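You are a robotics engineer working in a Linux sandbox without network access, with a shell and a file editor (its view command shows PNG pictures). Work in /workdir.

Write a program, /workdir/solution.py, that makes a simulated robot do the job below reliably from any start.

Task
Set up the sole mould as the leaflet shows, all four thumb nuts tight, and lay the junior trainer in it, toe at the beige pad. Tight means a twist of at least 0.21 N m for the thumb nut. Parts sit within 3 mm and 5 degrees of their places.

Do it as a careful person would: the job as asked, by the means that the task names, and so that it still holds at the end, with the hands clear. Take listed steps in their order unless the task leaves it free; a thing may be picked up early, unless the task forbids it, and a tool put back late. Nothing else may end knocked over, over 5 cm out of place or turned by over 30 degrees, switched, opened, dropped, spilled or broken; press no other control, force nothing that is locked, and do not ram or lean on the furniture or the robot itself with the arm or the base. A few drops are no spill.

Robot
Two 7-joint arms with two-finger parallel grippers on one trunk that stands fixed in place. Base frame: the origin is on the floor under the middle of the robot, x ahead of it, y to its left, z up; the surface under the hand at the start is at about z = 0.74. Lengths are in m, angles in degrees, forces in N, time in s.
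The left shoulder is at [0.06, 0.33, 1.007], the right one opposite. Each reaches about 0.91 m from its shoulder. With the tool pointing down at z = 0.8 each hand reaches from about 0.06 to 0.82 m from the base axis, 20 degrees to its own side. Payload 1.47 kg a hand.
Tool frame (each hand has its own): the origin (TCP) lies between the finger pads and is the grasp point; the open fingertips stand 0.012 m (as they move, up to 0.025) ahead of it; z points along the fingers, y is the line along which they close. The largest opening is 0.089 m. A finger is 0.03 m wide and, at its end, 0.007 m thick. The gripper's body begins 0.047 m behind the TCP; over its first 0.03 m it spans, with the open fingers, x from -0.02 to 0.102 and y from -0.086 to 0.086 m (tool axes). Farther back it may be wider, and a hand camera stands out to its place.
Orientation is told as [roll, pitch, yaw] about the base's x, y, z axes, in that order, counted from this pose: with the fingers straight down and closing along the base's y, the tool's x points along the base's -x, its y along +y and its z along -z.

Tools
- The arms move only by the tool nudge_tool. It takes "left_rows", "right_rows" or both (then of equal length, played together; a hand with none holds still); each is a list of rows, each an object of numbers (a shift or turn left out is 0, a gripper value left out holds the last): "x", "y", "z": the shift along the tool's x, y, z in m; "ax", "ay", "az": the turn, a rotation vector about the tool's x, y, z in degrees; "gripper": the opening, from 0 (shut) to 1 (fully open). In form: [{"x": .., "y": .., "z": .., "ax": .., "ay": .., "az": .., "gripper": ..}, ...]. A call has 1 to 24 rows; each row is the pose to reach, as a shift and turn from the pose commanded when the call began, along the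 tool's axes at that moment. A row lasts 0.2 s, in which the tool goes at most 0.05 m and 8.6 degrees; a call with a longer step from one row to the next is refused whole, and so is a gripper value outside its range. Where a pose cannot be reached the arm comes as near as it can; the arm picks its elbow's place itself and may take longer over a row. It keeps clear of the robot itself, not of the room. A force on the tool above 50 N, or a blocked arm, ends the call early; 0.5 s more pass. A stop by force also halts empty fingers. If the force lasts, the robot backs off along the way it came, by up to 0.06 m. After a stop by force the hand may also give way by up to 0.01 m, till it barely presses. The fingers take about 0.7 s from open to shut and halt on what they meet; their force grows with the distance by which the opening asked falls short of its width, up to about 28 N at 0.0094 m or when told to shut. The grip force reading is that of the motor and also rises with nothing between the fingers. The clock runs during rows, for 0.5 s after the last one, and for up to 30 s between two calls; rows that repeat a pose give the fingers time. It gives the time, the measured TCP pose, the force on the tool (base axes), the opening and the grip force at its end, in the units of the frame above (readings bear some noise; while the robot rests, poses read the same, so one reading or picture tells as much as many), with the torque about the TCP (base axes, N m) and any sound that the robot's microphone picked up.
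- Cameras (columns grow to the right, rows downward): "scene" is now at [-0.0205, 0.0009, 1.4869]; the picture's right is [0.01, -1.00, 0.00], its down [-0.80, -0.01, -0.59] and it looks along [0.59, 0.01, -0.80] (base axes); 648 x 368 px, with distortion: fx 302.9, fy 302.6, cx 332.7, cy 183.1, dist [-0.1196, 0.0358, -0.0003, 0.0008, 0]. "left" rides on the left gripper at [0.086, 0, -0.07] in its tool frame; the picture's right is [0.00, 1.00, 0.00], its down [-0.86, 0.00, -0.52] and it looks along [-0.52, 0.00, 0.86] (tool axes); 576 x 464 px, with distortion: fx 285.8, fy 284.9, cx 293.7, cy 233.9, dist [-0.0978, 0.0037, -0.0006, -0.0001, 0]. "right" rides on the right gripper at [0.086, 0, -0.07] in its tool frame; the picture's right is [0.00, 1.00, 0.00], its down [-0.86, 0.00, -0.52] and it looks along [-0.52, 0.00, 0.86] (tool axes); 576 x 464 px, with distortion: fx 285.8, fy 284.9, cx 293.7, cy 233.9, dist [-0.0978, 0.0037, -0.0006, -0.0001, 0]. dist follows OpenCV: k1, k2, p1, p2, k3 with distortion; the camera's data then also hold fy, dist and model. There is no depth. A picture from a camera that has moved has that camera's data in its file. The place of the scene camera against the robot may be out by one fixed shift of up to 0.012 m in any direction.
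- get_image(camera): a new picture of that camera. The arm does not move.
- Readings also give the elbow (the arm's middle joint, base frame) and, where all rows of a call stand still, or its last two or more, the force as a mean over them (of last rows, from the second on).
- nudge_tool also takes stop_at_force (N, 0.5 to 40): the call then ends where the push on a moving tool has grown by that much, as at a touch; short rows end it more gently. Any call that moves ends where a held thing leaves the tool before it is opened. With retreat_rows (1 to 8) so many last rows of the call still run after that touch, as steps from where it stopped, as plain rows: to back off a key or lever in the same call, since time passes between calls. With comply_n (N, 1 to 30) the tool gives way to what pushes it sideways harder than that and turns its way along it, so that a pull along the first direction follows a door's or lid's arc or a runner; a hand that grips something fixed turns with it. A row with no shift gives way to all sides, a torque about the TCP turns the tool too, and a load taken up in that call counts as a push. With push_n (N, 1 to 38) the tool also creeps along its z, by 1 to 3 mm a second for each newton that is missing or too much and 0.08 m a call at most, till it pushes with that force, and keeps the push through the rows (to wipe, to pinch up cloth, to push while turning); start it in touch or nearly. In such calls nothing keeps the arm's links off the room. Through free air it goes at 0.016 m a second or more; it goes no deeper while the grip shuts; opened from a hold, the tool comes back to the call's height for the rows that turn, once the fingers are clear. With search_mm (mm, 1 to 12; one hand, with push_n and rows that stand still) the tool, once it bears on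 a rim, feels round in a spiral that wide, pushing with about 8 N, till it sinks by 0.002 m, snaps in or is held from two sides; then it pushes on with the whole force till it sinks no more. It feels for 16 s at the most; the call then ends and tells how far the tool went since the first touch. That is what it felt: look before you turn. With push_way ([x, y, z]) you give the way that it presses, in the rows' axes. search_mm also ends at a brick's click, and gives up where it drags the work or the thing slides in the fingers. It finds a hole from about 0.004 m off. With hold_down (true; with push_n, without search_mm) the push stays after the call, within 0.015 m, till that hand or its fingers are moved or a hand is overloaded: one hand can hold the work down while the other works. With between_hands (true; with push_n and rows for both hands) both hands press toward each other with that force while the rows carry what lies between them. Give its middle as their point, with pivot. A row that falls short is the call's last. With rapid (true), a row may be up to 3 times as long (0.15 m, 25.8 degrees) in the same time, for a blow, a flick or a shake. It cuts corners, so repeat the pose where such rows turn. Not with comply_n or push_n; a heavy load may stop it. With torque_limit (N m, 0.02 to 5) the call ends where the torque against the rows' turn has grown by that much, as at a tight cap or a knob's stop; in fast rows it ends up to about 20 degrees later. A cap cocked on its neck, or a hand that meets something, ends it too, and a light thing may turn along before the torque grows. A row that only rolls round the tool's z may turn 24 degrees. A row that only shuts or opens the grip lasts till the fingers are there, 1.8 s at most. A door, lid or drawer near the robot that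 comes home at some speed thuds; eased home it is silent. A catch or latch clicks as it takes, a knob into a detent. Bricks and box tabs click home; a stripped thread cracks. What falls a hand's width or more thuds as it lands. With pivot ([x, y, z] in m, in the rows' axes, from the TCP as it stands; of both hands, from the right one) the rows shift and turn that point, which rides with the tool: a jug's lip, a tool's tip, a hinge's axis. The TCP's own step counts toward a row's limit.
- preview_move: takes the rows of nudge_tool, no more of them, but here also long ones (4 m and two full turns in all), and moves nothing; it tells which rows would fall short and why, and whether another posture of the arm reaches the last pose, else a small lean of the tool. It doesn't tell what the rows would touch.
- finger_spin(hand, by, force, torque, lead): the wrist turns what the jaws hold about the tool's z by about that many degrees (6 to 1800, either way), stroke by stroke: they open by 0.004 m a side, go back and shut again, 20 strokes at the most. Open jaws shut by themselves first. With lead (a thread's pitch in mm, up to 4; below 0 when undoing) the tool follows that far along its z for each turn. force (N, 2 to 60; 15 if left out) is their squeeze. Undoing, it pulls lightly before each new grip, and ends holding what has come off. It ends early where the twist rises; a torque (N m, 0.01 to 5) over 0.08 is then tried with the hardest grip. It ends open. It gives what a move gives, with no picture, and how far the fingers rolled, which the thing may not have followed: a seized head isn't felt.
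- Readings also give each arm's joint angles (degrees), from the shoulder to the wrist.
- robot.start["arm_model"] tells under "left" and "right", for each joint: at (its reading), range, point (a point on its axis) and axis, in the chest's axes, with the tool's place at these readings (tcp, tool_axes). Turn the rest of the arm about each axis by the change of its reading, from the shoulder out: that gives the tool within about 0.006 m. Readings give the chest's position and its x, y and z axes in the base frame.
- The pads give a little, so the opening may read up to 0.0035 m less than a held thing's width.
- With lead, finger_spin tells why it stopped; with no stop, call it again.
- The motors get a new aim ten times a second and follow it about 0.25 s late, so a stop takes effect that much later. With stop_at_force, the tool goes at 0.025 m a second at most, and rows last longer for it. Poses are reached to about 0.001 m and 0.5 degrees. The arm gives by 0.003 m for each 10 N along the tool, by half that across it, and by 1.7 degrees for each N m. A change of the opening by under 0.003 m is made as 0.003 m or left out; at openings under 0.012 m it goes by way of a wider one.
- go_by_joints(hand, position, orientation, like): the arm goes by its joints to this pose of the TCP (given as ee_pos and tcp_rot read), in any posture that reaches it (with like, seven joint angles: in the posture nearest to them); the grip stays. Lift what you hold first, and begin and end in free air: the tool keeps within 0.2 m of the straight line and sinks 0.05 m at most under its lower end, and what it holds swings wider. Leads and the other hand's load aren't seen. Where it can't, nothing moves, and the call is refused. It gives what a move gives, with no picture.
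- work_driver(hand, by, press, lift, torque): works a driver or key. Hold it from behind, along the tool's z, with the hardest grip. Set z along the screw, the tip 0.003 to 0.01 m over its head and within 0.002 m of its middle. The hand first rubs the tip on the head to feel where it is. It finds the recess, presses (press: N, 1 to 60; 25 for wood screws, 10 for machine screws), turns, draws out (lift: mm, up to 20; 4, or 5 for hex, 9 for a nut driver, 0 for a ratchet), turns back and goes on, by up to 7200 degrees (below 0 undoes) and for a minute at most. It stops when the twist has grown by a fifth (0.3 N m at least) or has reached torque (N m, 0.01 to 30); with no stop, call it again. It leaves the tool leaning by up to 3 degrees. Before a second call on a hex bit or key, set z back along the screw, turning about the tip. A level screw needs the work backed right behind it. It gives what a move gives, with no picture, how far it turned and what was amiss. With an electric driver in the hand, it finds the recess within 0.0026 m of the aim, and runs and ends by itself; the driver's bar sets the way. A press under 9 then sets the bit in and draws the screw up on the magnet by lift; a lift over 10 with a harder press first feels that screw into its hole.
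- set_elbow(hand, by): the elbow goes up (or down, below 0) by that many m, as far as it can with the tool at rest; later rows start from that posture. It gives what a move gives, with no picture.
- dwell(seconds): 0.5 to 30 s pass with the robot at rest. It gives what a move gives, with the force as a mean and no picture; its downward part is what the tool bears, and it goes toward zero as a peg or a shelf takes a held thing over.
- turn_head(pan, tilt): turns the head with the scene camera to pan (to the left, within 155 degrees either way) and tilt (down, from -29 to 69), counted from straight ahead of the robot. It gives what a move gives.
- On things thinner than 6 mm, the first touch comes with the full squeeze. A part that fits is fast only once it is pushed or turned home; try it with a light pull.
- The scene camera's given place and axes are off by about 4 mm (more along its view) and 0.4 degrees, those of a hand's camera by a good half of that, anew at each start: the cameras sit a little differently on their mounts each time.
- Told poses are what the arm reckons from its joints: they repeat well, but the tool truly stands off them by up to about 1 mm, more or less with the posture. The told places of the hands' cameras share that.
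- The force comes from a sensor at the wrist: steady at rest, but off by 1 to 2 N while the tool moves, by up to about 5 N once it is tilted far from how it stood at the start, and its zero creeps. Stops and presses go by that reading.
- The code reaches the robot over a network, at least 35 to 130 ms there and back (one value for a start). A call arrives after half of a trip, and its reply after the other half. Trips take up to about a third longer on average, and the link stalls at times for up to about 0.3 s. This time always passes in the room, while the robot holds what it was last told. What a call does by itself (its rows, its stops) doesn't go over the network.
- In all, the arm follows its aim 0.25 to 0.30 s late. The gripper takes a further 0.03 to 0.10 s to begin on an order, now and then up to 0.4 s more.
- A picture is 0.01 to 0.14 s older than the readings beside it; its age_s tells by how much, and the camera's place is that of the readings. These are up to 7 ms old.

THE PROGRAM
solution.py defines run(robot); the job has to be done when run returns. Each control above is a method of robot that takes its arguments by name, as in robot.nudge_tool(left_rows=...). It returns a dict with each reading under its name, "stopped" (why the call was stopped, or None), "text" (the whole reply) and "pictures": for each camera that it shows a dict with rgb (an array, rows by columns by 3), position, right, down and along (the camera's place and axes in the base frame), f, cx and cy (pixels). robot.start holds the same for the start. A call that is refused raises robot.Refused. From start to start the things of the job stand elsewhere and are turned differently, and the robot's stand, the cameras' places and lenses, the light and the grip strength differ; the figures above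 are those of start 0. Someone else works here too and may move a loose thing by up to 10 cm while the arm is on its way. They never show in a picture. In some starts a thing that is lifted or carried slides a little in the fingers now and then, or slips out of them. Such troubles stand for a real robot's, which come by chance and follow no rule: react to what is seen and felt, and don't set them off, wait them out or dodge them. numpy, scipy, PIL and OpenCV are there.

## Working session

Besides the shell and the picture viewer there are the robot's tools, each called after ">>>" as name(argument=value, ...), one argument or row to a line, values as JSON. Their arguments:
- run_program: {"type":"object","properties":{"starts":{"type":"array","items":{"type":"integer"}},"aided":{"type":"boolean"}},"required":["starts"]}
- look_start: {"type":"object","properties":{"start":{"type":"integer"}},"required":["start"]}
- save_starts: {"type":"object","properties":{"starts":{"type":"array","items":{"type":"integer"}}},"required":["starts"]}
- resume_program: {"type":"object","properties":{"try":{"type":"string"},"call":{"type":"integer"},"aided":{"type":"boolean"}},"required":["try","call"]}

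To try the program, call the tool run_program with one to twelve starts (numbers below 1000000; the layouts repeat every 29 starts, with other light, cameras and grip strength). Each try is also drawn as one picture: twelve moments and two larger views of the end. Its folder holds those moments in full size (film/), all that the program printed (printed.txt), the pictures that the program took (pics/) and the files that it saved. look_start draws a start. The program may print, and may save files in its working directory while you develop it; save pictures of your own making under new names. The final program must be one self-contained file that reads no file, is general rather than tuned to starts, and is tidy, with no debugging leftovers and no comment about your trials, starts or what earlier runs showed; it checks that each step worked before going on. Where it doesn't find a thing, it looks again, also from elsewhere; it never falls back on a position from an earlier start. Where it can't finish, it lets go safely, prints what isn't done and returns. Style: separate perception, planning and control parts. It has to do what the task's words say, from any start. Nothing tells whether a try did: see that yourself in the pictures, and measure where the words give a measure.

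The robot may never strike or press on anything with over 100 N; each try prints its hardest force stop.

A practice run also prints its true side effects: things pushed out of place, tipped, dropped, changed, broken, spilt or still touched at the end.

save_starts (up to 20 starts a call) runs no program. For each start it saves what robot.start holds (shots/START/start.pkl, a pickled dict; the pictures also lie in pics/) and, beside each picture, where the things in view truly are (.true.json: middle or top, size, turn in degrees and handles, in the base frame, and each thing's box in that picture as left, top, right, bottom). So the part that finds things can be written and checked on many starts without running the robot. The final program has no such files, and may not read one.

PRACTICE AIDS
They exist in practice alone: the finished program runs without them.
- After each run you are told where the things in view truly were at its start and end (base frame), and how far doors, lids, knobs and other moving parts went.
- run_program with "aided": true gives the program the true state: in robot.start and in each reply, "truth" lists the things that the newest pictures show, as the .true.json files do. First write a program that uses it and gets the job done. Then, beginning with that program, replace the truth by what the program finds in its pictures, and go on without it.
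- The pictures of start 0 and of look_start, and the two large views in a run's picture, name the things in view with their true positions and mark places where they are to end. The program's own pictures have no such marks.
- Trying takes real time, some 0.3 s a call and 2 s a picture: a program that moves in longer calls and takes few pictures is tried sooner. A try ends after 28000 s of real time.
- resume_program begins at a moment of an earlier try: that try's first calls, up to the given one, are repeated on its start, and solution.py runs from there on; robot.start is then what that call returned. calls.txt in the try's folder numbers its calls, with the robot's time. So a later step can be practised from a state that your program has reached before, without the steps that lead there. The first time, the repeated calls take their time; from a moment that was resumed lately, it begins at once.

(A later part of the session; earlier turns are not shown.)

```bash
cd /workdir/dev; cat parts/a_geometry.py parts/b_models.py
```

```text
"""Set up the sole mould in the leaflet's order and lay the junior trainer in it.

The file has five parts: geometry, models of the things, perception, planning and control,
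followed by the job itself. Poses are 4 x 4 matrices in the robot's base frame, lengths are
in metres (millimetres in the drawings of the parts) and angles in degrees.
"""
import itertools
from contextlib import suppress
from dataclasses import dataclass, field
from functools import cache, cached_property

import cv2
import numpy as np
from scipy.interpolate import CubicSpline
from scipy.spatial.transform import Rotation

# ======================================================================================
# Geometry
# ======================================================================================

MM = 0.001
UP = np.array([0.0, 0.0, 1.0])
TABLE_Z = 0.74
HANDS = ("left", "right")
HAND_DOWN = np.diag([-1.0, 1.0, -1.0])


def turn(vector):
    """Rotation matrix of a rotation vector in degrees."""
    return Rotation.from_rotvec(np.asarray(vector, float), degrees=True).as_matrix()


def turn_vector(matrix):
    return Rotation.from_matrix(matrix[..., :3, :3]).as_rotvec(degrees=True)


def make_pose(position=(0, 0, 0), rotation=np.eye(3)):
    pose = np.eye(4)
    pose[:3, :3], pose[:3, 3] = rotation, position
    return pose


def flat_pose(x, y, z, yaw=0.0):
    return make_pose((x, y, z), turn(UP * yaw))


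def inverse(pose):
    return make_pose(-pose[:3, :3].T @ pose[:3, 3], pose[:3, :3].T)


def apply(pose, points):
    return np.asarray(points) @ pose[:3, :3].T + pose[:3, 3]


def shifted(pose, shift):
    return make_pose(pose[:3, 3] + shift, pose[:3, :3])


def raised(pose, height):
    return shifted(pose, UP * height)


def yaw_of(pose):
    return np.degrees(np.arctan2(pose[1, 0], pose[0, 0]))


def tilt_of(pose):
    return np.degrees(np.arccos(np.clip(pose[2, 2], -1, 1)))


def slant_of(tool):
    """How far a tool leans about the line along which its fingers close."""
    return np.degrees(np.arctan2(tool[2, 0], -tool[2, 2]))


def wrap(angle):
    return (angle + 180) % 360 - 180


def unit(vector):
    return vector / np.maximum(np.linalg.norm(vector, axis=-1, keepdims=True), 1e-12)


def gap(first, second):
    """Distance and angle between two poses."""
    return (np.linalg.norm(first[:3, 3] - second[:3, 3]),
            np.linalg.norm(turn_vector(inverse(first) @ second)))


def blend(first, second, share):
    """The pose that lies this share of the way from the first to the second."""
    step = inverse(first) @ second
    return first @ make_pose(step[:3, 3] * share, turn(turn_vector(step) * share))


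def line(start, end, step, angle=5.0):
    """Poses on the straight way from start to end, no farther apart than the step and the angle."""
    count = int((np.array(gap(start, end)) / (step, angle)).max()) + 1
    return [blend(start, end, (k + 1) / count) for k in range(count)]


def at_height(points, z):
    return np.column_stack([points, np.full(len(points), z)])


def sample(image, pixels, interpolation=cv2.INTER_LINEAR):
    """The image's values at an array of (column, row) places; zero outside it."""
    flat = np.clip(pixels, -9, 9999).astype(np.float32).reshape(-1, 2)
    count = len(flat)
    grid = np.vstack([flat, np.zeros((512 - count % 512, 2), np.float32)]).reshape(-1, 512, 2)
    values = cv2.remap(image, grid, None, interpolation).reshape((-1,) + image.shape[2:])
    return values[:count].reshape(pixels.shape[:-1] + image.shape[2:])


# ======================================================================================
# Models: the parts, the mould and the gripper
# ======================================================================================


def circle(x, y, radius):
    angle = np.linspace(0, 2 * np.pi, 24, endpoint=False)
    return np.column_stack([x + radius * np.cos(angle), y + radius * np.sin(angle)])


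def rounded(corners, radius):
    """A polygon with its corners rounded off."""
    corners, points = np.asarray(corners, float), []
    for before, corner, after in zip(np.roll(corners, 1, 0), corners, np.roll(corners, -1, 0)):
        start, end = corner + unit(before - corner) * radius, corner + unit(after - corner) * radius
        if unit(corner - before) @ unit(after - corner) > 0.9:
            points.append(corner)
        else:
            points += [start, 0.3 * (start + end) + 0.4 * corner, end]
    return np.array(points)


def oblong(x, y, width, length, radius=0.5):
    return rounded(np.array([(-1, -1), (1, -1), (1, 1), (-1, 1)]) * (width / 2, length / 2) + (x, y), radius)


def mirrored(half):
    """The closed outline of a symmetric shape, from its half at positive x."""
    half = np.asarray(half, float)
    return np.vstack([half, half[half[:, 0] > 0][::-1] * (-1, 1)])


def quarter(radii):
    """A smooth quarter curve from +y to +x, given by its radii at even angles."""
    angle = np.linspace(0, np.pi / 2, 19)
    radius = CubicSpline(np.linspace(0, np.pi / 2, len(radii)), radii)(angle)
    return np.column_stack([radius * np.sin(angle), radius * np.cos(angle)])


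def horseshoe(bay, back_x, side_y, mouth_x):
    """Outline of an end pad or a clamp plate, with its back toward +y."""
    half = np.vstack([quarter(bay) - (0, 45), [(mouth_x, -51), (58, -51), (58, side_y), (back_x, 51)]])
    return rounded(mirrored(half), 2.8)


def sole_outline():
    side = [(29.7, -70), (29.5, -55), (29.7, -40), (30.3, -25), (31.9, -10), (33.9, 5), (35.2, 20),
            (36.1, 35), (36.3, 50), (36.1, 60)]
    heel = quarter([24.5, 24.8, 25.5, 26.6, 27.9, 29.0, 29.7]) * (1, -1) - (0, 85)
    toe = quarter([38.7, 39.9, 39.9, 38.7, 37.2, 35.8, 34.9, 34.3, 34.5, 35.1])[::-1] + (0, 70)
    return mirrored(np.vstack([heel, side, toe]))


def oval(y, half_width, half_length, power=2.85):
    ring = circle(0, 0, 1)
    ring = np.vstack([ring, ring @ turn(UP * 7.5)[:2, :2].T])
    ring = ring[np.argsort(np.arctan2(ring[:, 1], ring[:, 0]))]
    ring /= (np.abs(ring) ** power).sum(1, keepdims=True) ** (1 / power)
    return ring * (half_width, half_length) + (0, y)


def along_outline(outline, z, spacing, hole=False):
    """Evenly spaced rows of (point, tangent) round an outline, material to the left, from mm into metres."""
    if (cv2.contourArea(outline.astype(np.float32), oriented=True) < 0) != hole:
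        outline = outline[::-1]
    closed = np.vstack([outline, outline[:1]])
    length = np.r_[0, np.cumsum(np.linalg.norm(np.diff(closed, axis=0), axis=1))]
    count = max(10, int(length[-1] / spacing))
    where = (np.arange(count) + 0.5) * length[-1] / count

    def point(distance):
        return np.column_stack([np.interp(distance % length[-1], length, closed[:, k]) for k in (0, 1)])

    tangent = unit(point(where + 0.6) - point(where - 0.6))
    return np.hstack([at_height(point(where), z) * MM, at_height(tangent, 0)])


def inside_outline(outline, holes, spacing, margin):
    """Grid points (mm) that lie at least the margin inside the outline and outside the holes."""
    def depth(polygon, point):
        return cv2.pointPolygonTest(polygon.astype(np.float32), point, True)

    xs, ys = (np.arange(-count, count + 1) * spacing for count in np.abs(outline).max(0) // spacing)
    return np.array([point for point in itertools.product(xs.tolist(), ys.tolist())
                     if depth(outline, point) >= margin and all(depth(h, point) <= -margin for h in holes)])


@dataclass(frozen=True)
class Site:
    """Where the fingers may take a thing, in mm: they close on (x, y) along the heading."""
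    x: float
    y: float
    heading: float
    span: float             # the material between them is no wider than this
    low: float              # their tips stay this far above the thing's underside
    handicap: float = 0.0
    least_lean: float = 0.0     # a lean smaller than this gives no sound hold


FAR = 50.0      # distances beyond this many mm are not told apart


@dataclass(eq=False)
class Shape:
    """A kind of thing, drawn in mm with the origin under its middle and +y toward the mould's toe."""
    name: str
    colour: str
    height: float
    outline: np.ndarray                         # of the top face
    holes: list = field(default_factory=list)
    marks: list = field(default_factory=list)   # further visible outlines, as (outline, z)
    bulk: list = None                           # what it fills, as (outline, top), if not a prism
    symmetry: int = 1                           # turns that leave it alike; 0 for a round thing
    sites: list = field(default_factory=list)
    soft: bool = False                          # squashes in the grip
    tilts: bool = False                         # may rest askew on the rails
    swings: bool = False                        # hangs freely between the pads, so only balance keeps it level
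    give: float = 1.0                           # the fingertips may bear this much on what is under it
    slack: float = 6.0                          # the fingers open by this much to be free of it
    leeway: float = 0.45                        # how far its edges may be from the drawing
    trial_turns: tuple = (0,)                   # fine marks need a fit from several turns

    def __post_init__(self):
        self.top = self.height * MM
        self.bulk = self.bulk or [(self.outline, self.height)]
        self.radius = np.linalg.norm(self.outline, axis=1).max() * MM
        self.extent = max(np.linalg.norm(outline, axis=1).max() for outline, _ in self.bulk) * MM
        spacing = np.clip(self.radius / MM / 22, 1.5, 5.0)
        rims = [along_outline(self.outline, self.height, spacing)]
        rims += [along_outline(hole, self.height, spacing * 0.6, hole=True) for hole in self.holes]
        self.rim_count = len(rims[0])
        self.edges = np.vstack(rims + [along_outline(mark, z, spacing * 0.6) for mark, z in self.marks])
        self.foot = along_outline(self.bulk[0][0], 0, spacing)
        self.face = at_height(inside_outline(self.outline, self.holes, 1.8 * spacing, 2.0), self.height) * MM
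        self.underside = np.vstack([self.foot[:, :3], self.face * (1, 1, 0)])

    def alike(self, pose):
        """All poses in which the thing looks as it does in this one."""
        count = self.symmetry or 24
        return [pose @ flat_pose(0, 0, 0, 360 * k / count) for k in range(count)]

    def turned(self, pose, yaw):
        """The pose, turned about the middle of the top face."""
        middle = make_pose(self.face.mean(0))
        return pose @ middle @ flat_pose(0, 0, 0, yaw) @ inverse(middle)

    def edges_from(self, eye, aloft=False):
        """The edges for an eye in its own frame; a small thing in the air shows its lower rim too."""
        if not aloft or self.extent > 0.03:
            return self.edges.copy()
        facing = (unit(eye - self.foot[:, :3]) * np.cross(self.foot[:, 3:], UP)).sum(1)
        return np.vstack([self.edges, self.foot[facing > 0.25]])

    @cached_property
    def nearness(self):
        """For each top of the bulk, a map in mm of how much nearer than FAR its outlines are."""
        half, maps = int(self.extent / MM + FAR), {}
        for outline, top in self.bulk:
            outside = maps.setdefault(top, np.ones((2 * half + 1, 2 * half + 1), np.uint8))
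            cv2.fillPoly(outside, [np.round((outline + half) * 16).astype(np.int32)], 0, shift=4)
        return {top: np.maximum(FAR - cv2.distanceTransform(outside, cv2.DIST_L2, 5), 0)
                for top, outside in maps.items()}

    def room(self, points):
        """How far (mm) points in its own frame are from it; room above it counts threefold."""
        local, room = points / MM, np.full(points.shape[:-1], FAR)
        for top, nearness in self.nearness.items():
            beside = FAR - sample(nearness, local[..., :2] + len(nearness) // 2)
            room = np.minimum(room, np.maximum(beside, 3 * (local[..., 2] - top)))
        return room


class Lasted(Shape):
    """A shoe, known by the pale last in it: where the last's side is in view, the collar bounds it."""

    def edges_from(self, eye, aloft=False):
        edges = self.edges.copy()
        rim = edges[:self.rim_count]
        side = (0.6 * np.cross(rim[:, 3:], UP) - 7 * UP) * MM
        facing = ((eye - rim[:, :3]) * np.cross(side, rim[:, 3:])).sum(1) > 0
        rim[facing, :3] += side[facing]
        return edges


def horseshoe_sites(back, low, least_lean=0):
    """From the back to the bay, or as a last resort by one of the two horns."""
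    return [Site(x, back * y, heading, span, low, handicap, least_lean)
            for x, y, heading, span, handicap in ((0, 20, 90, 75, 0), (-50, -44, 0, 40, 30), (50, -44, 0, 40, 30))]


HEEL_BAY = np.array([41.0, 41.05, 41.1, 41.15, 41.1, 40.8, 40.1, 39.1, 38.0, 37.4])
TOE_BAY = np.array([40.6, 41.6, 42.05, 41.7, 41.0, 40.3, 39.9, 39.9, 40.5, 41.7])
HEEL_HOLES = [circle(x, -27, 4.8) for x in (-30, 30)]
TOE_HOLES = [circle(x, 25, 4.8) for x in (-37, 37)]
KEYHOLE = mirrored([(0, -41.3), (3.6, -40.3), (6.3, -37.6), (7.2, -34), (6.3, -30.4), (4, -28), (4, -12)])
TRAINER_SOLE = mirrored([(0, -114), (18, -110), (31, -95), (33, -70), (33, -25), (39, 15), (41, 50),
                         (36, 80), (22, 104), (0, 114)])
EYELETS = [(-15.6, 21.7), (-17.5, 23), (-19.9, 23.9), (-22.2, 25), (-24.2, 25.5)]
TRAINER_MARKS = ([(circle(1, -71.8, 7.4), 101)]
                 + [(oblong(x, 12.3 * k - 8.7, 3.8, 10.2), 82 - 6 * k) for k, pair in enumerate(EYELETS) for x in pair]
                 + [(np.array([(x - 2.1, 46), (x + 2.1, 46), (tip, 68)]), 54) for x, tip in ((-19.9, -21.5), (20.6, 20))])

SOLE_PAD = Shape("sole pad", "brown", 10, sole_outline(), [circle(0, y, 3.6) for y in (-75, 50)],
                 sites=[Site(0, -42, 0, 80, 1.5), Site(0, -15, 0, 80, 1.5, 1), Site(0, 45, 0, 80, 1.5, 2)],
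                 soft=True)
BLOCK = Shape("wall block", "steel", 24, oblong(0, 0, 22, 34, 2), [circle(0, 0, 3.4)], symmetry=2,
              sites=[Site(0, 0, 0, 40, 12), Site(0, 0, 90, 40, 12, 1),
                     Site(0, 9, 0, 40, 12, 12), Site(7, 0, 90, 40, 12, 14)])
COVER = Shape("slotted cover", "steel", 9, oblong(0, 0, 30, 172, 3),
              [circle(0, -75, 3.6), circle(0, 75, 3.6), oblong(0, 0, 13.8, 119.8, 5)], symmetry=2,
              sites=[Site(0, y, 0, 40, 1.5, abs(y) / 12) for y in (0, -20, 20, -40, 40)] + [Site(0, 65, 0, 40, 1.5, 25)])
SIDE_PAD = Shape("yellow side pad", "yellow", 50, oblong(0, 0, 18, 132, 4),
                 [circle(0, y, 3.6) for y in (-45, 45)], symmetry=2, soft=True,
                 sites=[Site(0, y, 0, 40, 35, abs(y) / 15) for y in (0, -20, 20, -40, 40)])
TOE_PAD = Shape("beige toe pad", "beige", 42, horseshoe(TOE_BAY, 47.3, 33, 42.7), TOE_HOLES,
                sites=horseshoe_sites(1, 24), soft=True)
HEEL_PAD = Shape("grey heel pad", "grey", 42, horseshoe(HEEL_BAY, 40, 21, 37.4) * (1, -1), HEEL_HOLES,
                 sites=horseshoe_sites(-1, 24), soft=True)
TOE_PLATE = Shape("toe clamp plate", "steel", 6, horseshoe(TOE_BAY + 2, 47.3, 33, 44.7),
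                  TOE_HOLES + [oblong(0, 26, 8.8, 28, 4.3)], sites=horseshoe_sites(1, -1.2, 20), tilts=True, give=3)
HEEL_PLATE = Shape("heel clamp plate", "steel", 6, horseshoe(HEEL_BAY + 2, 40, 21, 39.4) * (1, -1),
                   HEEL_HOLES + [KEYHOLE], sites=horseshoe_sites(-1, -1.2, 20), tilts=True, give=3)
NUT = Shape("thumb nut", "brass", 18, circle(0, 0, 13.75), [circle(0, 0, 4.15)], symmetry=0,
            sites=[Site(0, 0, 0, 40, 4)])
TRAINER = Lasted("junior trainer", "last", 100.3, oval(-57.8, 17.3, 37.4) + (0.6, 0), marks=TRAINER_MARKS,
                 bulk=[(TRAINER_SOLE, 52), (oval(-25, 29, 85), 72), (oval(-52, 23, 50) + (1.5, 0), 101)],
                 sites=[Site(0, y, 0, 60, 55, k / 4, 90) for k, y in enumerate((-21.5, -20.5, -22.5, -19.5, -24))],
                 soft=True, swings=True, slack=20, leeway=0.8, trial_turns=(0, 2, -2, 4, -4))
LEAFLET_SLOPE = 54.0

MOULD_FLOOR = 18
RACK_TOP = 28
STUDS = [(-37, 146), (37, 146), (-30, -148), (30, -148)]
PINS = ([(0, 50, 25.5), (0, -75, 25.5)]
        + [(x, y, 33.5) for x in (-54, 54) for y in (-45, 45)]
        + [(x, y, 52.5) for x in (-81, 81) for y in (-75, 75)])
STUD_TOP = 80.5
RACKS = [oblong(x, 0, 32.2, 130.4) for x in (-81, 81)]
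POCKETS = [(x, y) for x in (-81, 81) for y in (42, 0, -42)]
BOLTS = [circle(x, y, 9.4) for x in (-88, 88) for y in (-162, 162)]
MOULD = Shape("mould base", "dark", 16.5, oblong(0, 0, 209.7, 359.7),
              marks=([(rack, 26.5) for rack in RACKS] + [(bolt, 19.1) for bolt in BOLTS]
                     + [(oblong(x, y, 23.8, 36), 26.5) for x, y in POCKETS]
                     + [(circle(x, y, 1.8), z) for x, y, z in PINS]
                     + [(circle(x, y, 2.9), STUD_TOP) for x, y in STUDS]),
              bulk=([(oblong(0, 0, 210, 360), MOULD_FLOOR)] + [(rack, RACK_TOP) for rack in RACKS]
                    + [(bolt, 25) for bolt in BOLTS] + [(circle(x, y, 3), z) for x, y, z in PINS]
                    + [(circle(x, y, 4), STUD_TOP) for x, y in STUDS]))

NUT_DOWN = 65           # a tight nut's underside
THREAD_START = 73       # where a nut rests before it is turned
THREAD_PITCH = 1.25 * MM


@dataclass(eq=False)
class Seat:
    """Where a thing belongs in the mould's frame, and how far above that its guides begin."""
    shape: Shape
    pose: np.ndarray
    entry: float = 0.0


def seats(shape, places, z, guide_top):
    return [Seat(shape, flat_pose(x * MM, y * MM, z * MM), (guide_top - z) * MM) for x, y in places]


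MOULD_STEPS = [
    seats(SOLE_PAD, [(0, 0)], MOULD_FLOOR, 26),
    seats(BLOCK, POCKETS, MOULD_FLOOR, RACK_TOP),
    seats(COVER, [(-81, 0), (81, 0)], 42, 53),
    seats(SIDE_PAD, [(-54, 0), (54, 0)], MOULD_FLOOR, 34),
    seats(TOE_PAD, [(0, 121)], MOULD_FLOOR, STUD_TOP), seats(HEEL_PAD, [(0, -121)], MOULD_FLOOR, STUD_TOP),
    seats(TOE_PLATE, [(0, 121)], 60, STUD_TOP), seats(HEEL_PLATE, [(0, -121)], 59.5, STUD_TOP),
]
NUT_SEATS = seats(NUT, STUDS, THREAD_START, STUD_TOP)
TRAINER_SEATS = seats(TRAINER, [(0, 0)], 28, 68)
STOCK = {SOLE_PAD: 1, SIDE_PAD: 2, NUT: 4, TRAINER: 1, TOE_PAD: 1, HEEL_PAD: 1,
         TOE_PLATE: 1, HEEL_PLATE: 1, COVER: 2, BLOCK: 6}

FULL_OPENING = 0.0887
CAMERA_PLACE = np.array([0.086, 0.0, -0.07])
CAMERA_PITCH = 31.0


def fingertip(opening):
    """How far the fingertips stand ahead of the TCP; they swing forward as they close."""
    return np.interp(opening / MM, [0, 8, 22, 36, 53.3, 70.7, 88.7],
                     [24.6, 25.2, 25.3, 24.7, 22.5, 18.5, 12.5]) * MM


def finger_boxes(opening):
    """Both fingers and their links as (low corner, high corner) in the tool frame."""
    inner, tip = opening / MM / 2, fingertip(opening) / MM
    boxes = np.array([[(-15, inner, tip - 18), (15, inner + 7, tip)],
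                      [(-15, inner, tip - 39), (15, inner + 12, tip - 18)],
                      [(-16, inner - 2, tip - 56), (16, inner + 16, tip - 38)],
                      [(-14, inner, -60), (14, inner + 42, tip - 53)]]) * MM
    return np.vstack([boxes, np.sort(boxes * (1, -1, 1), axis=1)])


BODY_BOXES = np.array([[(-20, -55, -77), (38, 55, -50)],
                       [(-42, -60, -160), (42, 60, -72)],
                       [(62, -25, -120), (102, 25, -47)],
                       [(-55, -55, -290), (55, 55, -160)]]) * MM


@cache
def skin(opening_mm):
    """Points all over the fingers at this opening, or over the gripper's body if it is None."""
    boxes, spacing = (BODY_BOXES, 9 * MM) if opening_mm is None else (finger_boxes(opening_mm * MM), 4 * MM)
    points = []
    for low, high in boxes:
        grid = np.stack(np.meshgrid(*(np.linspace(a, b, int((b - a) / spacing) + 2) for a, b in zip(low, high))), -1)
        points.append(grid[((grid == low) | (grid == high)).any(-1)])
    return np.vstack(points)


def gripper_points(opening):
    return np.vstack([skin(round(min(opening, FULL_OPENING) / MM)), skin(None)])
```

```bash
cd /workdir/dev; cat parts/c_perception.py
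```

```text
# ======================================================================================
# Perception
# ======================================================================================

# Colours as ranges of (warmth, greenness, brightness): log ratios against the table's colour.
COLOURS = {
    "brown": ((0.95, 1.8), (-0.5, -0.17), (-1.6, -0.2)),
    "steel": ((0.25, 0.66), (-0.07, 0.07), (-0.5, 1.0)),
    "grey": ((0.24, 0.5), (-0.1, 0.04), (-0.55, 0.3)),
    "beige": ((0.58, 0.95), (-0.03, 0.13), (-0.15, 0.8)),
    "yellow": ((1.1, 3.2), (0.22, 1.2), (0.02, 0.8)),
    "brass": ((0.8, 3.2), (0.12, 1.2), (-0.55, 0.8)),
    "last": ((0.3, 0.72), (0.04, 0.2), (-0.05, 0.9)),
    "shaded last": ((0.3, 0.72), (0.04, 0.22), (-1.0, 0.9)),
    "dark": ((0.17, 0.6), (-0.14, 0.05), (-1.7, -0.25)),
    "wood": ((0.62, 1.2), (-0.11, 0.04), (-0.7, 0.15)),
    "paper": ((0.25, 0.62), (-0.08, 0.08), (-0.05, 1.0)),
    "table": ((-0.2, 0.15), (-0.08, 0.08), (-0.8, 0.4)),
}
GLOSSY = ("steel", "brass", "last", "shaded last", "beige", "paper")


class View:
    """One picture of a hand camera, with the camera's pose and what the gripper hides."""

    def __init__(self, picture, opening, mount=np.eye(4), table_colour=None):
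        axes = np.column_stack([picture[name] for name in ("right", "down", "along")])
        self.told = make_pose(picture["position"], Rotation.from_matrix(axes).as_matrix())
        self.pose = self.told @ mount
        self.focal = np.array([picture["f"], picture.get("fy", picture["f"])])
        self.centre = np.array([picture["cx"], picture["cy"]])
        self.distortion = np.array(picture.get("dist", np.zeros(5)), float)
        self.image = cv2.GaussianBlur(np.asarray(picture["rgb"], np.float32), (0, 0), 0.6)
        self.grain = np.median(np.linalg.norm(np.diff(self.image[::4], axis=1), axis=2))
        self.free = self._not_gripper(opening)
        self.table_colour = self._table_colour() if table_colour is None else table_colour
        red, green, blue = cv2.split(np.log((cv2.GaussianBlur(self.image, (0, 0), 0.6) + 1) / self.table_colour))
        self.tone = np.dstack([red - blue, green - (red + blue) / 2, green])
        self.masks = {}

    def _not_gripper(self, opening):
        lens = make_pose(CAMERA_PLACE, turn((0, -CAMERA_PITCH, 0)) @ turn((0, 0, 90)))
        hidden = np.zeros(self.image.shape[:2], np.uint8)
        for box in finger_boxes(opening):
            corners = apply(inverse(lens), list(itertools.product(*box.T)))
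            corners[:, 2] = np.maximum(corners[:, 2], np.linalg.norm(corners[:, :2], axis=1) / 1.55)
            cv2.fillConvexPoly(hidden, cv2.convexHull(self._pixels(corners).round().astype(np.int32)), 1)
        hidden[int(self.centre[1] + 0.665 * self.focal[1]):] = 1
        hidden[0] = hidden[:, 0] = hidden[:, -1] = 1
        return 1 - cv2.dilate(hidden, np.ones((11, 11), np.uint8))

    def _table_colour(self):
        red, green, blue = cv2.split(self.image + 1)
        table = (self.free > 0) & (blue > 1.15 * red) & (blue < 1.8 * red) & (blue > 1.03 * green) & (green > 60)
        return np.median(self.image[table if table.sum() > 500 else self.free > 0] + 1, axis=0)

    def _pixels(self, local):
        depth = np.maximum(local[..., 2], 1e-4)
        x, y = local[..., 0] / depth, local[..., 1] / depth
        k1, k2, p1, p2, k3 = self.distortion
        r2 = x * x + y * y
        gain = 1 + r2 * (k1 + r2 * (k2 + r2 * k3))
        bent = np.stack([x * gain + 2 * p1 * x * y + p2 * (r2 + 2 * x * x),
                         y * gain + p1 * (r2 + 2 * y * y) + 2 * p2 * x * y], -1)
        return np.where((r2 < 2.6)[..., None], bent * self.focal + self.centre, -99.0)

    def project(self, points):
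        return self._pixels((points - self.pose[:3, 3]) @ self.pose[:3, :3])

    def shows(self, points):
        return sample(self.free, self.project(points), cv2.INTER_NEAREST) > 0

    def mask(self, colour):
        if colour not in self.masks:
            inside = cv2.inRange(self.tone, *np.array(COLOURS[colour]).T.copy())
            if colour in GLOSSY:
                inside |= cv2.inRange(self.image, (225, 225, 225), (256, 256, 256))
            self.masks[colour] = (inside & self.free).astype(np.float32)
        return self.masks[colour]

    def share(self, colour, points):
        """The share of the points in view that have this colour."""
        return sample(self.mask(colour), self.project(points)).sum() / max(self.shows(points).sum(), 1)

    def match_edges(self, points, tangents, reach):
        """For each model point, the picture's edge across it: (found, normal, offset in pixels)."""
        pixels = self.project(points)
        along = unit(self.project(points + 1e-4 * tangents) - pixels)
        normal = along[:, ::-1] * (1, -1)
        steps = np.arange(-reach - 1, reach + 1.01, 0.25)
        across = pixels[:, None] + normal[:, None] * steps[:, None]
        profile = sum(sample(self.image, across + k * along[:, None], cv2.INTER_CUBIC) for k in (-1, 0, 1)) / 3
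        slope = np.linalg.norm(profile[:, 4:] - profile[:, :-4], axis=2)
        before, here, after, steps = slope[:, :-2], slope[:, 1:-1], slope[:, 2:], steps[3:-3]
        merit = np.minimum(here, 25) * np.exp(-0.85 * (steps / reach) ** 2) * ((here >= before) & (here > after))
        best = np.arange(len(points)), merit.argmax(1)
        bend = np.minimum(before[best] - 2 * here[best] + after[best], -1e-6)
        offset = steps[best[1]] + np.clip(0.125 * (before[best] - after[best]) / bend, -0.25, 0.25)
        return self.shows(points) & (merit[best] > 0) & (here[best] > 1.5 + 2.3 * self.grain), normal, offset

    def edge_equations(self, edges, pose, reach):
        """Which model points are matched, where they are, how their offsets follow them, offsets and weights."""
        points = apply(pose, edges[:, :3])
        found, normal, offset = self.match_edges(points, edges[:, 3:] @ pose[:3, :3].T, reach)
        points, normal, offset = points[found], normal[found], offset[found]
        pixels = self.project(points)
        slopes = np.column_stack([((self.project(points + step) - pixels) * normal).sum(1) / 1e-5
                                  for step in np.eye(3) * 1e-5])
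        weight = (np.abs(slopes).max(1, initial=0) < 1e5) / np.sqrt(1 + (4 * offset / reach) ** 2) / (0.6 * reach)
        return found, points, slopes, offset, weight


@dataclass(eq=False)
class Sighting:
    """A thing, its pose, and how well the pictures bear that out."""
    shape: Shape
    pose: np.ndarray
    support: float = 0.0      # share of its visible edges that the picture has
    shown: float = 0.0        # share of its edges that is in view
    warp: tuple = (0, 0)

    @property
    def place(self):
        return self.pose[:3, 3]

    def room(self, points):
        return self.shape.room(apply(inverse(self.pose), points))


def motion_rows(points, slopes, frame):
    """How edge offsets follow a shift (mm) and turn (degrees) of the points in the given frame."""
    local, slopes = apply(inverse(frame), points), slopes @ frame[:3, :3]
    return np.hstack([slopes * MM, np.cross(local, slopes) * np.radians(1)])


def motion_pose(motion):
    return make_pose(motion[:3] * MM, turn(motion[3:]))


@dataclass
class Hold:
    """The pose of the pads on a held thing, and by how many per cent they squash it."""
    pads: np.ndarray
    squash: float


def seen_edges(shape, pose, view, warp=(0, 0), pads=None):
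    """The shape's edges for this view, and how they move with each part of the warp.

    The warp's first part (mm) swells the outlines, as bevels and glare do; its second (per cent)
    squashes the thing toward the middle between the pads, whose pose is given in its own frame.
    """
    edges = shape.edges_from(apply(inverse(pose), view.pose[:3, 3]), aloft=pads is not None)
    fields = np.zeros((2, len(edges), 3))
    if shape is not MOULD:
        fields[0] = np.cross(edges[:, 3:], UP) * MM
    if pads is not None and shape.soft:
        fields[1] = -0.01 * np.outer((edges[:, :3] - pads[:3, 3]) @ pads[:3, 1], pads[:3, 1])
    edges[:, :3] += np.tensordot(warp, fields, 1)
    return edges, fields


def fit_edges(shape, pose, views, spread, start, reaches, hold):
    frame = pose @ make_pose(UP * shape.top) if hold is None else hold.pads
    local, spread = inverse(frame) @ pose, np.r_[spread, 0.25, 2.0]
    pads = None if hold is None else inverse(local)
    likely = np.r_[np.zeros(7), hold.squash if hold else 0.0]
    motion = likely + np.r_[start, 0, 0]
    for reach in reaches:
        moved = frame @ motion_pose(motion[:6])
        pose = moved @ local
        rows, targets = [np.diag(1 / spread)], [(likely - motion) / spread]
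        for view in views:
            edges, fields = seen_edges(shape, pose, view, motion[6:], pads)
            found, points, slopes, offset, weight = view.edge_equations(edges, pose, reach)
            warping = (fields[:, found] * (slopes @ pose[:3, :3])).sum(2).T
            moving = motion_rows(points, slopes, make_pose(moved[:3, 3], frame[:3, :3]))
            rows.append(np.hstack([moving, warping]) * weight[:, None])
            targets.append(offset * weight)
        motion += np.linalg.lstsq(np.vstack(rows), np.concatenate(targets), rcond=None)[0]
        motion[6] = np.clip(motion[6], -0.5, 0.3)
    return judge(shape, frame @ motion_pose(motion[:6]) @ local, views, motion[6:], pads)


def fit_pose(shape, pose, views, spread, start=np.zeros(6), reaches=(5, 4, 3, 2, 1.5, 1.5), hold=None):
    """Moves a pose until the shape's edges lie on those of the pictures.

    The spread says how far it may go (mm, then degrees) along and about its own axes, or for a
    held thing those of the pads.
    """
    return best_fit(fit_edges(shape, shape.turned(pose, yaw), views, spread, start, reaches, hold)
                    for yaw in shape.trial_turns)


def judge(shape, pose, views, warp=(0, 0), pads=None):
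    """How well the edges of the pictures bear out the shape at this pose."""
    rim = np.arange(len(shape.edges)) < shape.rim_count
    hits, seen, shown = np.zeros(len(rim)), np.zeros(len(rim)), 0.0
    for view in views:
        edges = seen_edges(shape, pose, view, warp, pads)[0][:len(rim)]
        points = apply(pose, edges[:, :3])
        found, _, offset = view.match_edges(points, edges[:, 3:] @ pose[:3, :3].T, 2.5)
        leeway = np.maximum(0.8, shape.leeway * MM * view.focal[0] / np.linalg.norm(points - view.pose[:3, 3], axis=1))
        hits += found & (np.abs(offset) < leeway)
        seen += view.shows(points)
        shown = max(shown, view.shows(points).mean())
    support = hits[rim].sum() / max(seen[rim].sum(), 1)
    if seen[~rim].sum() >= 5:
        support = 0.6 * support + 0.4 * hits[~rim].sum() / seen[~rim].sum()
    return Sighting(shape, pose, support, shown, warp)


def level_grid(low, high, cell, z):
    xs, ys = (np.arange(low[k], high[k], cell) for k in (0, 1))
    return np.dstack(np.meshgrid(xs, ys) + (np.full((len(ys), len(xs)), z),))


class Overhead:
    """A picture redrawn as seen from above on a level plane, as colour and edge-direction layers."""

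    def __init__(self, view, colour, z, low, high, cell):
        self.low, self.cell = np.asarray(low, float), cell
        counts = np.ceil((np.asarray(high) - low) / cell).astype(int)
        corner = self.low - cell / 4
        pixels = view.project(level_grid(corner, corner + (counts - 0.25) * cell, cell / 2, z))
        image = cv2.GaussianBlur(sample(view.image, pixels), (0, 0), 0.8)
        free = sample(view.free, pixels, cv2.INTER_NEAREST).astype(np.float32)
        dx, dy = (cv2.Sobel(image, cv2.CV_32F, *order) / 8 for order in ((1, 0), (0, 1)))
        strength = (dx * dx + dy * dy).sum(2) + 40
        inner = cv2.erode(free, np.ones((7, 7), np.uint8))
        layers = np.dstack([sample(view.mask(colour), pixels) + 0.25 * (1 - free),
                            inner * (dx * dx - dy * dy).sum(2) / strength,
                            inner * (2 * dx * dy).sum(2) / strength])
        self.layers = cv2.GaussianBlur(cv2.resize(layers, tuple(counts), interpolation=cv2.INTER_AREA), (0, 0), 0.7)

    def template(self, shape, yaw):
        half = int(shape.radius / self.cell) + 4
        rotation = turn(UP * yaw)[:2, :2]
        face = np.zeros((2 * half + 1, 2 * half + 1), np.uint8)
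        cv2.fillPoly(face, [np.round((rim @ rotation.T * MM / self.cell + half) * 16).astype(np.int32)
                            for rim in [shape.outline] + shape.holes], 1, shift=4)
        around = cv2.dilate(face, np.ones((5, 5), np.uint8)) - face
        template = np.zeros(face.shape + (3,), np.float32)
        template[..., 0] = face / face.sum() - 0.7 * around / around.sum()
        edges = shape.edges[np.abs(shape.edges[:, 2] - shape.top) < 0.011]
        columns, rows = np.round(edges[:, :2] @ rotation.T / self.cell + half).astype(int).T
        angle = 2 * (np.arctan2(edges[:, 4], edges[:, 3]) + np.radians(yaw + 90))
        np.add.at(template[..., 1], (rows, columns), np.cos(angle) / len(edges))
        np.add.at(template[..., 2], (rows, columns), np.sin(angle) / len(edges))
        return template

    def best_places(self, shape, count):
        """The best matches of the shape's top face, as (score, x, y, yaw)."""
        span = 360 / shape.symmetry if shape.symmetry else 1
        yaws = np.linspace(0, span, int(span / np.degrees(2.2 * self.cell / shape.radius)) + 1, endpoint=False)
        score, angle = np.full(self.layers.shape[:2], -1.0, np.float32), np.zeros(self.layers.shape[:2])
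        for yaw in yaws:
            template = self.template(shape, yaw)
            padded = cv2.copyMakeBorder(self.layers, *[len(template) // 2] * 4, cv2.BORDER_CONSTANT)
            match = cv2.matchTemplate(padded, template, cv2.TM_CCORR)
            angle[match > score] = yaw
            score = np.maximum(score, match)
        places = []
        while len(places) < count and score.max() > 0.65:
            row, column = np.unravel_index(score.argmax(), score.shape)
            places.append((score.max(), *(self.low + np.array([column, row]) * self.cell), angle[row, column]))
            cv2.circle(score, (int(column), int(row)), int(0.014 / self.cell), -1.0, -1)
        return places


ON_TABLE = (20, 20, 0.4, 0.3, 0.3, 20)
ON_RAILS = (20, 20, 12, 12, 12, 20)
FAIR_SUPPORT = 0.55
GOOD_SUPPORT = 0.7
SURE_SUPPORT = 0.9
WIDE_REACHES = (9, 7, 5, 4, 3, 2, 1.5, 1.5)


def best_fit(fits):
    """The first of the fits that is sure, or else the best of them."""
    tried = []
    for fit in fits:
        tried.append(fit)
        if fit.support > SURE_SUPPORT:
            break
    return max(tried, key=lambda fit: fit.support)


def settle(shape, pose, views):
    """Fits a thing that lies about at this pose; a shoe is tried both ways round, a plate askew as well."""
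    if isinstance(shape, Lasted):
        return best_fit(fit_pose(shape, shape.turned(pose, way + yaw), views, ON_TABLE, reaches=WIDE_REACHES)
                        for yaw in (0, 8, -8) for way in (0, 180))
    if not shape.tilts:
        return fit_pose(shape, pose, views, ON_TABLE)
    starts = [(0, 0, 0, 0, 0, 0), (0, 0, -12, 0, 0, 0)]
    starts += [(0, 0, 0, x, y, 0) for x, y in ((9, 0), (-9, 0), (0, 9), (0, -9))]
    eye, middle = views[0].pose[:3, 3], apply(pose, UP * shape.top)
    sightings = []
    for start in starts:
        along_ray = (middle - eye) / (middle - eye)[2] * start[2]
        start = np.r_[along_ray @ pose[:3, :3], start[3:]]
        sightings.append(fit_pose(shape, pose, views, ON_RAILS, start=start, reaches=WIDE_REACHES))
    return max(sightings, key=lambda sighting: sighting.support)


def patches(shape, view, z, near, within, known):
    """Boxes on the level z round patches of the shape's colour that no known thing accounts for."""
    cell = 0.004
    grid = level_grid(near - within - shape.radius, near + within + shape.radius, cell, z)
    coloured = sample(view.mask(shape.colour), view.project(grid)) > 0.5
    for thing in known:
        coloured[coloured] = thing.room(grid[coloured] * (1, 1, 0) + UP * TABLE_Z) > 0
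    labels = cv2.connectedComponents(cv2.dilate(coloured.astype(np.uint8), np.ones((3, 3), np.uint8)))[1]
    least = 0.3 * cv2.contourArea(shape.outline.astype(np.float32)) * (MM / cell) ** 2
    margin = 0.012 + np.linalg.norm(shape.face[:, :2].mean(0))
    for label in np.nonzero(np.bincount(labels[coloured]) > least)[0]:
        places = grid[coloured & (labels == label), :2]
        yield places.min(0) - margin, places.max(0) + margin


def detect(shape, view, count=1, near=None, within=0.42, floor=TABLE_Z, known=(), least=GOOD_SUPPORT):
    """Finds up to so many things of this shape that stand on the floor, best first."""
    floor = floor + (0.012 if shape.tilts else 0.0)
    near = view.pose[:2, 3] if near is None else np.asarray(near)[:2]
    cell = np.clip(shape.radius / 32, 0.0012, 0.004)
    places = []
    for low, high in patches(shape, view, floor + shape.top, near, within, known):
        places += Overhead(view, shape.colour, floor + shape.top, low, high, cell).best_places(shape, count + 1)
    sightings = [settle(shape, flat_pose(x, y, floor, yaw), [view])
                 for _, x, y, yaw in sorted(places, reverse=True)[:count + 2]]
    for sighting in sightings:
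        sighting.support *= min(1.0, view.share(shape.colour, apply(sighting.pose, shape.face)) / 0.6)
    return distinct([s for s in sightings if s.support > least and s.shown > 0.55
                     and np.linalg.norm(s.place[:2] - near) < within
                     and not any(overlap(s, thing) for thing in known)])[:count]


def overlap(first, second):
    """Whether two sightings claim the same space."""
    small, large = sorted((first, second), key=lambda sighting: sighting.shape.extent)
    return np.mean(large.room(apply(small.pose, small.shape.face * (1, 1, 0.3))) < 0.5) > 0.35


def distinct(sightings):
    """Of sightings that claim the same space, keeps the best."""
    kept = []
    for sighting in sorted(sightings, key=lambda s: -s.support * (0.6 + 0.4 * s.shown)):
        if not any(overlap(sighting, other) for other in kept):
            kept.append(sighting)
    return kept


def find_mould(view):
    """The mould in a picture of a camera that is not yet set right, or None."""
    found = [sighting for offset in (0, -0.006, 0.006)
             for sighting in detect(MOULD, view, floor=TABLE_Z + offset, least=0.4)]
    return max(found, key=lambda sighting: sighting.support, default=None)


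def solve_mount(views, apparent, frame):
    """The camera's mounting error and the mould's pose that best explain where it appears in each view."""
    spread = np.array([3, 3, 5, 0.3, 0.3, 0.3, 10, 10, 0.01, 0.05, 0.05, 3])
    motion = np.zeros(12)
    for _ in range(3):
        pose = frame @ motion_pose(motion[6:])
        rows, targets = [np.diag(1 / spread)], [-motion / spread]
        for view, seen in zip(views, apparent):
            view.pose = view.told @ motion_pose(motion[:6])
            matched = view.pose @ seen
            _, points, slopes, offset, weight = view.edge_equations(MOULD.edges, matched, 1.5)
            offset += (slopes * (points - apply(pose @ inverse(matched), points))).sum(1)
            both = np.hstack([-motion_rows(points, slopes, view.pose), motion_rows(points, slopes, pose)])
            rows.append(both * weight[:, None])
            targets.append(offset * weight)
        motion += np.linalg.lstsq(np.vstack(rows), np.concatenate(targets), rcond=None)[0]
    return motion_pose(motion[:6]), frame @ motion_pose(motion[6:])


def calibrate(views, rough):
    """From views of the mould at several turns of the hand: the camera's mounting error and the mould."""
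    mount, pose = make_pose(UP * (rough[2, 3] - TABLE_Z)), flat_pose(*rough[:2, 3], TABLE_Z, yaw_of(rough))
    for shifts in ((-5, 0, 5), (-3, 0, 3), (-1, 1)):
        starts = [(x, y, (x - y) / 2, 0, 0, 0) for x, y in itertools.product(shifts, repeat=2)]
        fits = []
        for view in views:
            view.pose = view.told @ mount
            fits.append(best_fit(fit_pose(MOULD, pose, [view], (20, 20, 10, 0.2, 0.2, 2), start=start,
                                          reaches=(7, 6, 5, 4, 3, 2, 2)) for start in starts))
        good = [(view, inverse(view.pose) @ fit.pose) for view, fit in zip(views, fits)
                if fit.support > 0.8 * max(fit.support for fit in fits)]
        mount, pose = solve_mount(*zip(*good), flat_pose(*pose[:2, 3], TABLE_Z, yaw_of(pose)))
        for view in views:
            view.pose = view.told @ mount
        mould = max((judge(MOULD, pose @ flat_pose(0, 0, 0, yaw), views) for yaw in (0, 180)),
                    key=lambda way: way.support)
        pose = mould.pose
    return mount, mould


def votes(views, colour, grid, known=()):
    """For each point of a grid, the share of the views that see it in this colour."""
    seen = sum(view.shows(grid).astype(float) for view in views)
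    share = sum(sample(view.mask(colour), view.project(grid)) for view in views) / np.maximum(seen, 1)
    for thing in known:
        share[thing.room(grid * (1, 1, 0) + UP * TABLE_Z) < 2] = 0
    return share


def find_leaflet(views, mould):
    """The leaflet's board, which hides the table beyond the mould and leans back from its foot."""
    local = level_grid((-0.6, 0.185), (0.6, 0.4), 0.004, 0.0)
    grid = apply(mould.pose, local)
    hidden = (votes(views, "table", grid) < 0.3).astype(np.uint8)
    hidden = cv2.morphologyEx(cv2.medianBlur(hidden, 5), cv2.MORPH_OPEN, np.ones((13, 13), np.uint8))
    labels = cv2.connectedComponents(hidden)[1]
    paper = np.bincount(labels.ravel(), (votes(views, "paper", grid) * (labels > 0)).ravel())
    if paper.max() < 300:
        return []
    board = labels == paper.argmax()
    columns = np.nonzero(board.any(0))[0]
    foot = local[board.argmax(0)[columns], columns, :2]
    dx, dy, x, y = cv2.fitLine(foot.astype(np.float32), cv2.DIST_L1, 0, 0.001, 0.001).ravel()
    ends = foot[np.abs(foot[:, 1] - y - (foot[:, 0] - x) * dy / dx) < 0.02, 0]
    middle = (ends.min() + ends.max()) / 2
    hinge = flat_pose(middle, y + (middle - x) * dy / dx, 0, np.degrees(np.arctan(dy / dx)))
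    pose = mould.pose @ hinge @ make_pose(rotation=turn((LEAFLET_SLOPE, 0, 0))) @ flat_pose(0, 0.16, 0)
    return [Sighting(Shape("leaflet", "paper", 6, oblong(0, 0, np.ptp(ends) / MM + 16, 330)), pose)]


def find_rails(views, grid, known):
    """The wooden rails that the clamp plates may lie on."""
    wood = (votes(views, "wood", grid + UP * 0.01, known) > 0.4).astype(np.uint8)
    rails = []
    for contour in cv2.findContours(wood, cv2.RETR_EXTERNAL, cv2.CHAIN_APPROX_SIMPLE)[0]:
        if cv2.contourArea(contour) > 12:
            outline = grid[contour[:, 0, 1], contour[:, 0, 0], :2]
            middle = outline.mean(0)
            shape = Shape("rail", "wood", 12, oblong(0, 0, 10, 10), bulk=[((outline - middle) / MM, 12)])
            rails.append(Sighting(shape, flat_pose(*middle, TABLE_Z)))
    return rails


def follow_up(thing, view, floor):
    """A closer fit of a thing that lies about where it is believed to; flat on the floor, if that suits."""
    shape, pose = thing.shape, thing.pose
    if shape.tilts or tilt_of(pose) > 2.5 or abs(pose[2, 3] - floor) > 0.003:
        free = fit_pose(shape, pose, [view], ON_RAILS, reaches=WIDE_REACHES)
        pose = free.pose
        if tilt_of(pose) > 1.5 or abs(pose[2, 3] - floor) > 0.002:
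            return free
    flat = flat_pose(*pose[:2, 3], floor, yaw_of(pose))
    return best_fit(fit_pose(shape, flat, [view], (20, 20, 0.1 + 5 * shape.extent, 0.1, 0.1, 20), reaches=reaches)
                    for reaches in (WIDE_REACHES[2:], (14, 12) + WIDE_REACHES))


def stray(shape, pose, other):
    """How far the thing's rim is, at the most, from where it would be in the other pose."""
    rim = shape.edges[:shape.rim_count, :3] * (1, 1, 0)
    return min(np.linalg.norm(apply(pose, rim) - apply(alike, rim), axis=1).max()
               for alike in (shape.alike(other) if shape.symmetry else [make_pose(other[:3, 3], pose[:3, :3])]))


def find_swing(shape, taken, tool, view, squash):
    """How far a held shoe has swung toe up: the angle at which its last best covers the patch of its colour."""
    pivot = make_pose(apply(tool, UP * 0.04), taken[:3, :3] @ turn(UP * -90))

    def match(angle):
        pose = pivot @ make_pose(rotation=turn((0, angle, 0))) @ inverse(pivot) @ taken
        rim = seen_edges(shape, pose, view, (0, squash), inverse(pose) @ pivot)[0][:shape.rim_count, :3]
        cover = cv2.fillPoly(np.zeros_like(view.free), [view.project(apply(pose, rim)).round().astype(np.int32)], 1)
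        return ((view.mask("shaded last") - 0.5) * cover * view.free).sum()

    return max(sorted(range(-40, 41), key=abs), key=match)


def find_held(shape, taken, tool, view, squash):
    """A thing between the fingers, and whether it has slid or swung from the pose it was taken in."""
    pads = make_pose(apply(tool, UP * 0.018), tool[:3, :3] @ turn((0, -slant_of(tool), 0)))
    hold, droop = Hold(pads, squash), 12 * shape.extent
    firm = fit_pose(shape, taken, [view], (1, 0.6, 0.15, 0.2, droop, 1.5), reaches=(5, 4, 3, 2, 1.5), hold=hold)
    if firm.support > GOOD_SUPPORT and abs((firm.place - taken[:3, 3]) @ pads[:3, 0]) < 0.0018:
        return firm, False
    slides = itertools.product((0, 5, -5), (0, 3, 6, 10, -4), (0, 7, -7, 15, -15, 25, -25))
    starts = sorted(((x, 0, z, 0, swing, 0) for x, z, swing in slides),
                    key=lambda start: np.linalg.norm(np.multiply(start, (3, 0, 1, 0, 0.5, 0))))
    slid = best_fit(fit_pose(shape, taken, [view], (1, 0.6, 5, 0.2, 8, 1.5), start, WIDE_REACHES, hold)
                    for start in starts)
    return (slid, True) if slid.support > max(firm.support - 0.03, FAIR_SUPPORT) else (firm, False)


def find_resting(shape, pose, views):
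    """The thing, if it rests in this pose or within the play of a seat; otherwise None."""
    fit = fit_pose(shape, pose, views, (1.5, 1.5, 0.15 + 6 * shape.extent, 0.2, 0.2, 2), reaches=(5, 4, 3, 2, 1.5))
    near = np.linalg.norm(fit.place - pose[:3, 3]) < 0.003 and gap(fit.pose, pose)[1] < 4.5
    return fit if near and fit.support > FAIR_SUPPORT else None


def find_about(shape, pose, views):
    """From views at several angles, a thing that is roughly at this pose but may be higher or askew."""
    starts = [(0, 0, z, x, y, 0) for x, y in ((0, 0), (7, 0), (-7, 0), (0, 7), (0, -7)) for z in (0, 5, -5, 10)]
    return best_fit(fit_pose(shape, pose, views, (8, 8, 8, 8, 8, 8), start, WIDE_REACHES) for start in starts)


class Scene:
    """What is known of the table and of the things on it."""

    def __init__(self, views, moulds):
        self.moulds = {hand: mould.pose for hand, mould in moulds.items()}     # as each hand measures it
        mould = moulds[HANDS[0]]
        self.fixtures = [mould] + find_leaflet(views, mould)
        self.loose, self.fitted = [], {}
        self.take_in(views)
        self.grid = level_grid((0.3, -0.7), (1.0, 0.7), 0.004, TABLE_Z)
        self.rails = find_rails(views, self.grid, self.things)
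        self.table = votes(views, "table", self.grid) > 0.3
        for thing in self.loose:
            self.table |= thing.room(self.grid) < 6

    @property
    def things(self):
        return self.fixtures + self.loose + list(self.fitted.values())

    def obstacles(self, without=None):
        return [thing for thing in self.things + self.rails if thing is not without]

    def missing(self, shape):
        return STOCK[shape] - sum(thing.shape is shape for thing in self.things)

    def fit(self, thing, seat, pose):
        if thing in self.loose:
            self.loose.remove(thing)
        thing.pose, self.fitted[seat] = pose, thing

    def check_seats(self, view, hand, seats):
        """Takes note of missing things that turn out to be in their seats."""
        for seat in seats:
            if self.missing(seat.shape) and seat not in self.fitted:
                pose = self.moulds[hand] @ seat.pose
                thing = find_resting(seat.shape, pose, [view])
                if thing and thing.support > GOOD_SUPPORT and thing.shown > 0.6:
                    self.fit(thing, seat, pose)

    def take_in(self, views, near=None, within=0.42):
        """Looks in the pictures for whatever is not accounted for."""
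        for shape in STOCK:
            found, count = [], self.missing(shape)
            for view in views:
                if sum(s.support > SURE_SUPPORT and s.shown > 0.9 for s in found) < count:
                    found = distinct(found + detect(shape, view, count, near, within, known=self.things))
            self.loose += found[:count]

    def check_up(self, view, target, floor):
        """Brings the loose things round the target up to date, and looks again for those that have gone."""
        before = len(self.loose)
        for thing in list(self.loose):
            shape, face = thing.shape, apply(thing.pose, thing.shape.face)
            if np.linalg.norm(thing.place - target.place) > 0.12 + shape.extent or view.shows(face).mean() < 0.4:
                continue
            fit = follow_up(thing, view, floor)
            if fit.support > (GOOD_SUPPORT if thing is target else SURE_SUPPORT):
                thing.pose = fit.pose
            elif thing is target or view.share("table", face) > 0.4:
                self.loose.remove(thing)
        if len(self.loose) < before:
            self.take_in([view], target.place, 0.25)
```

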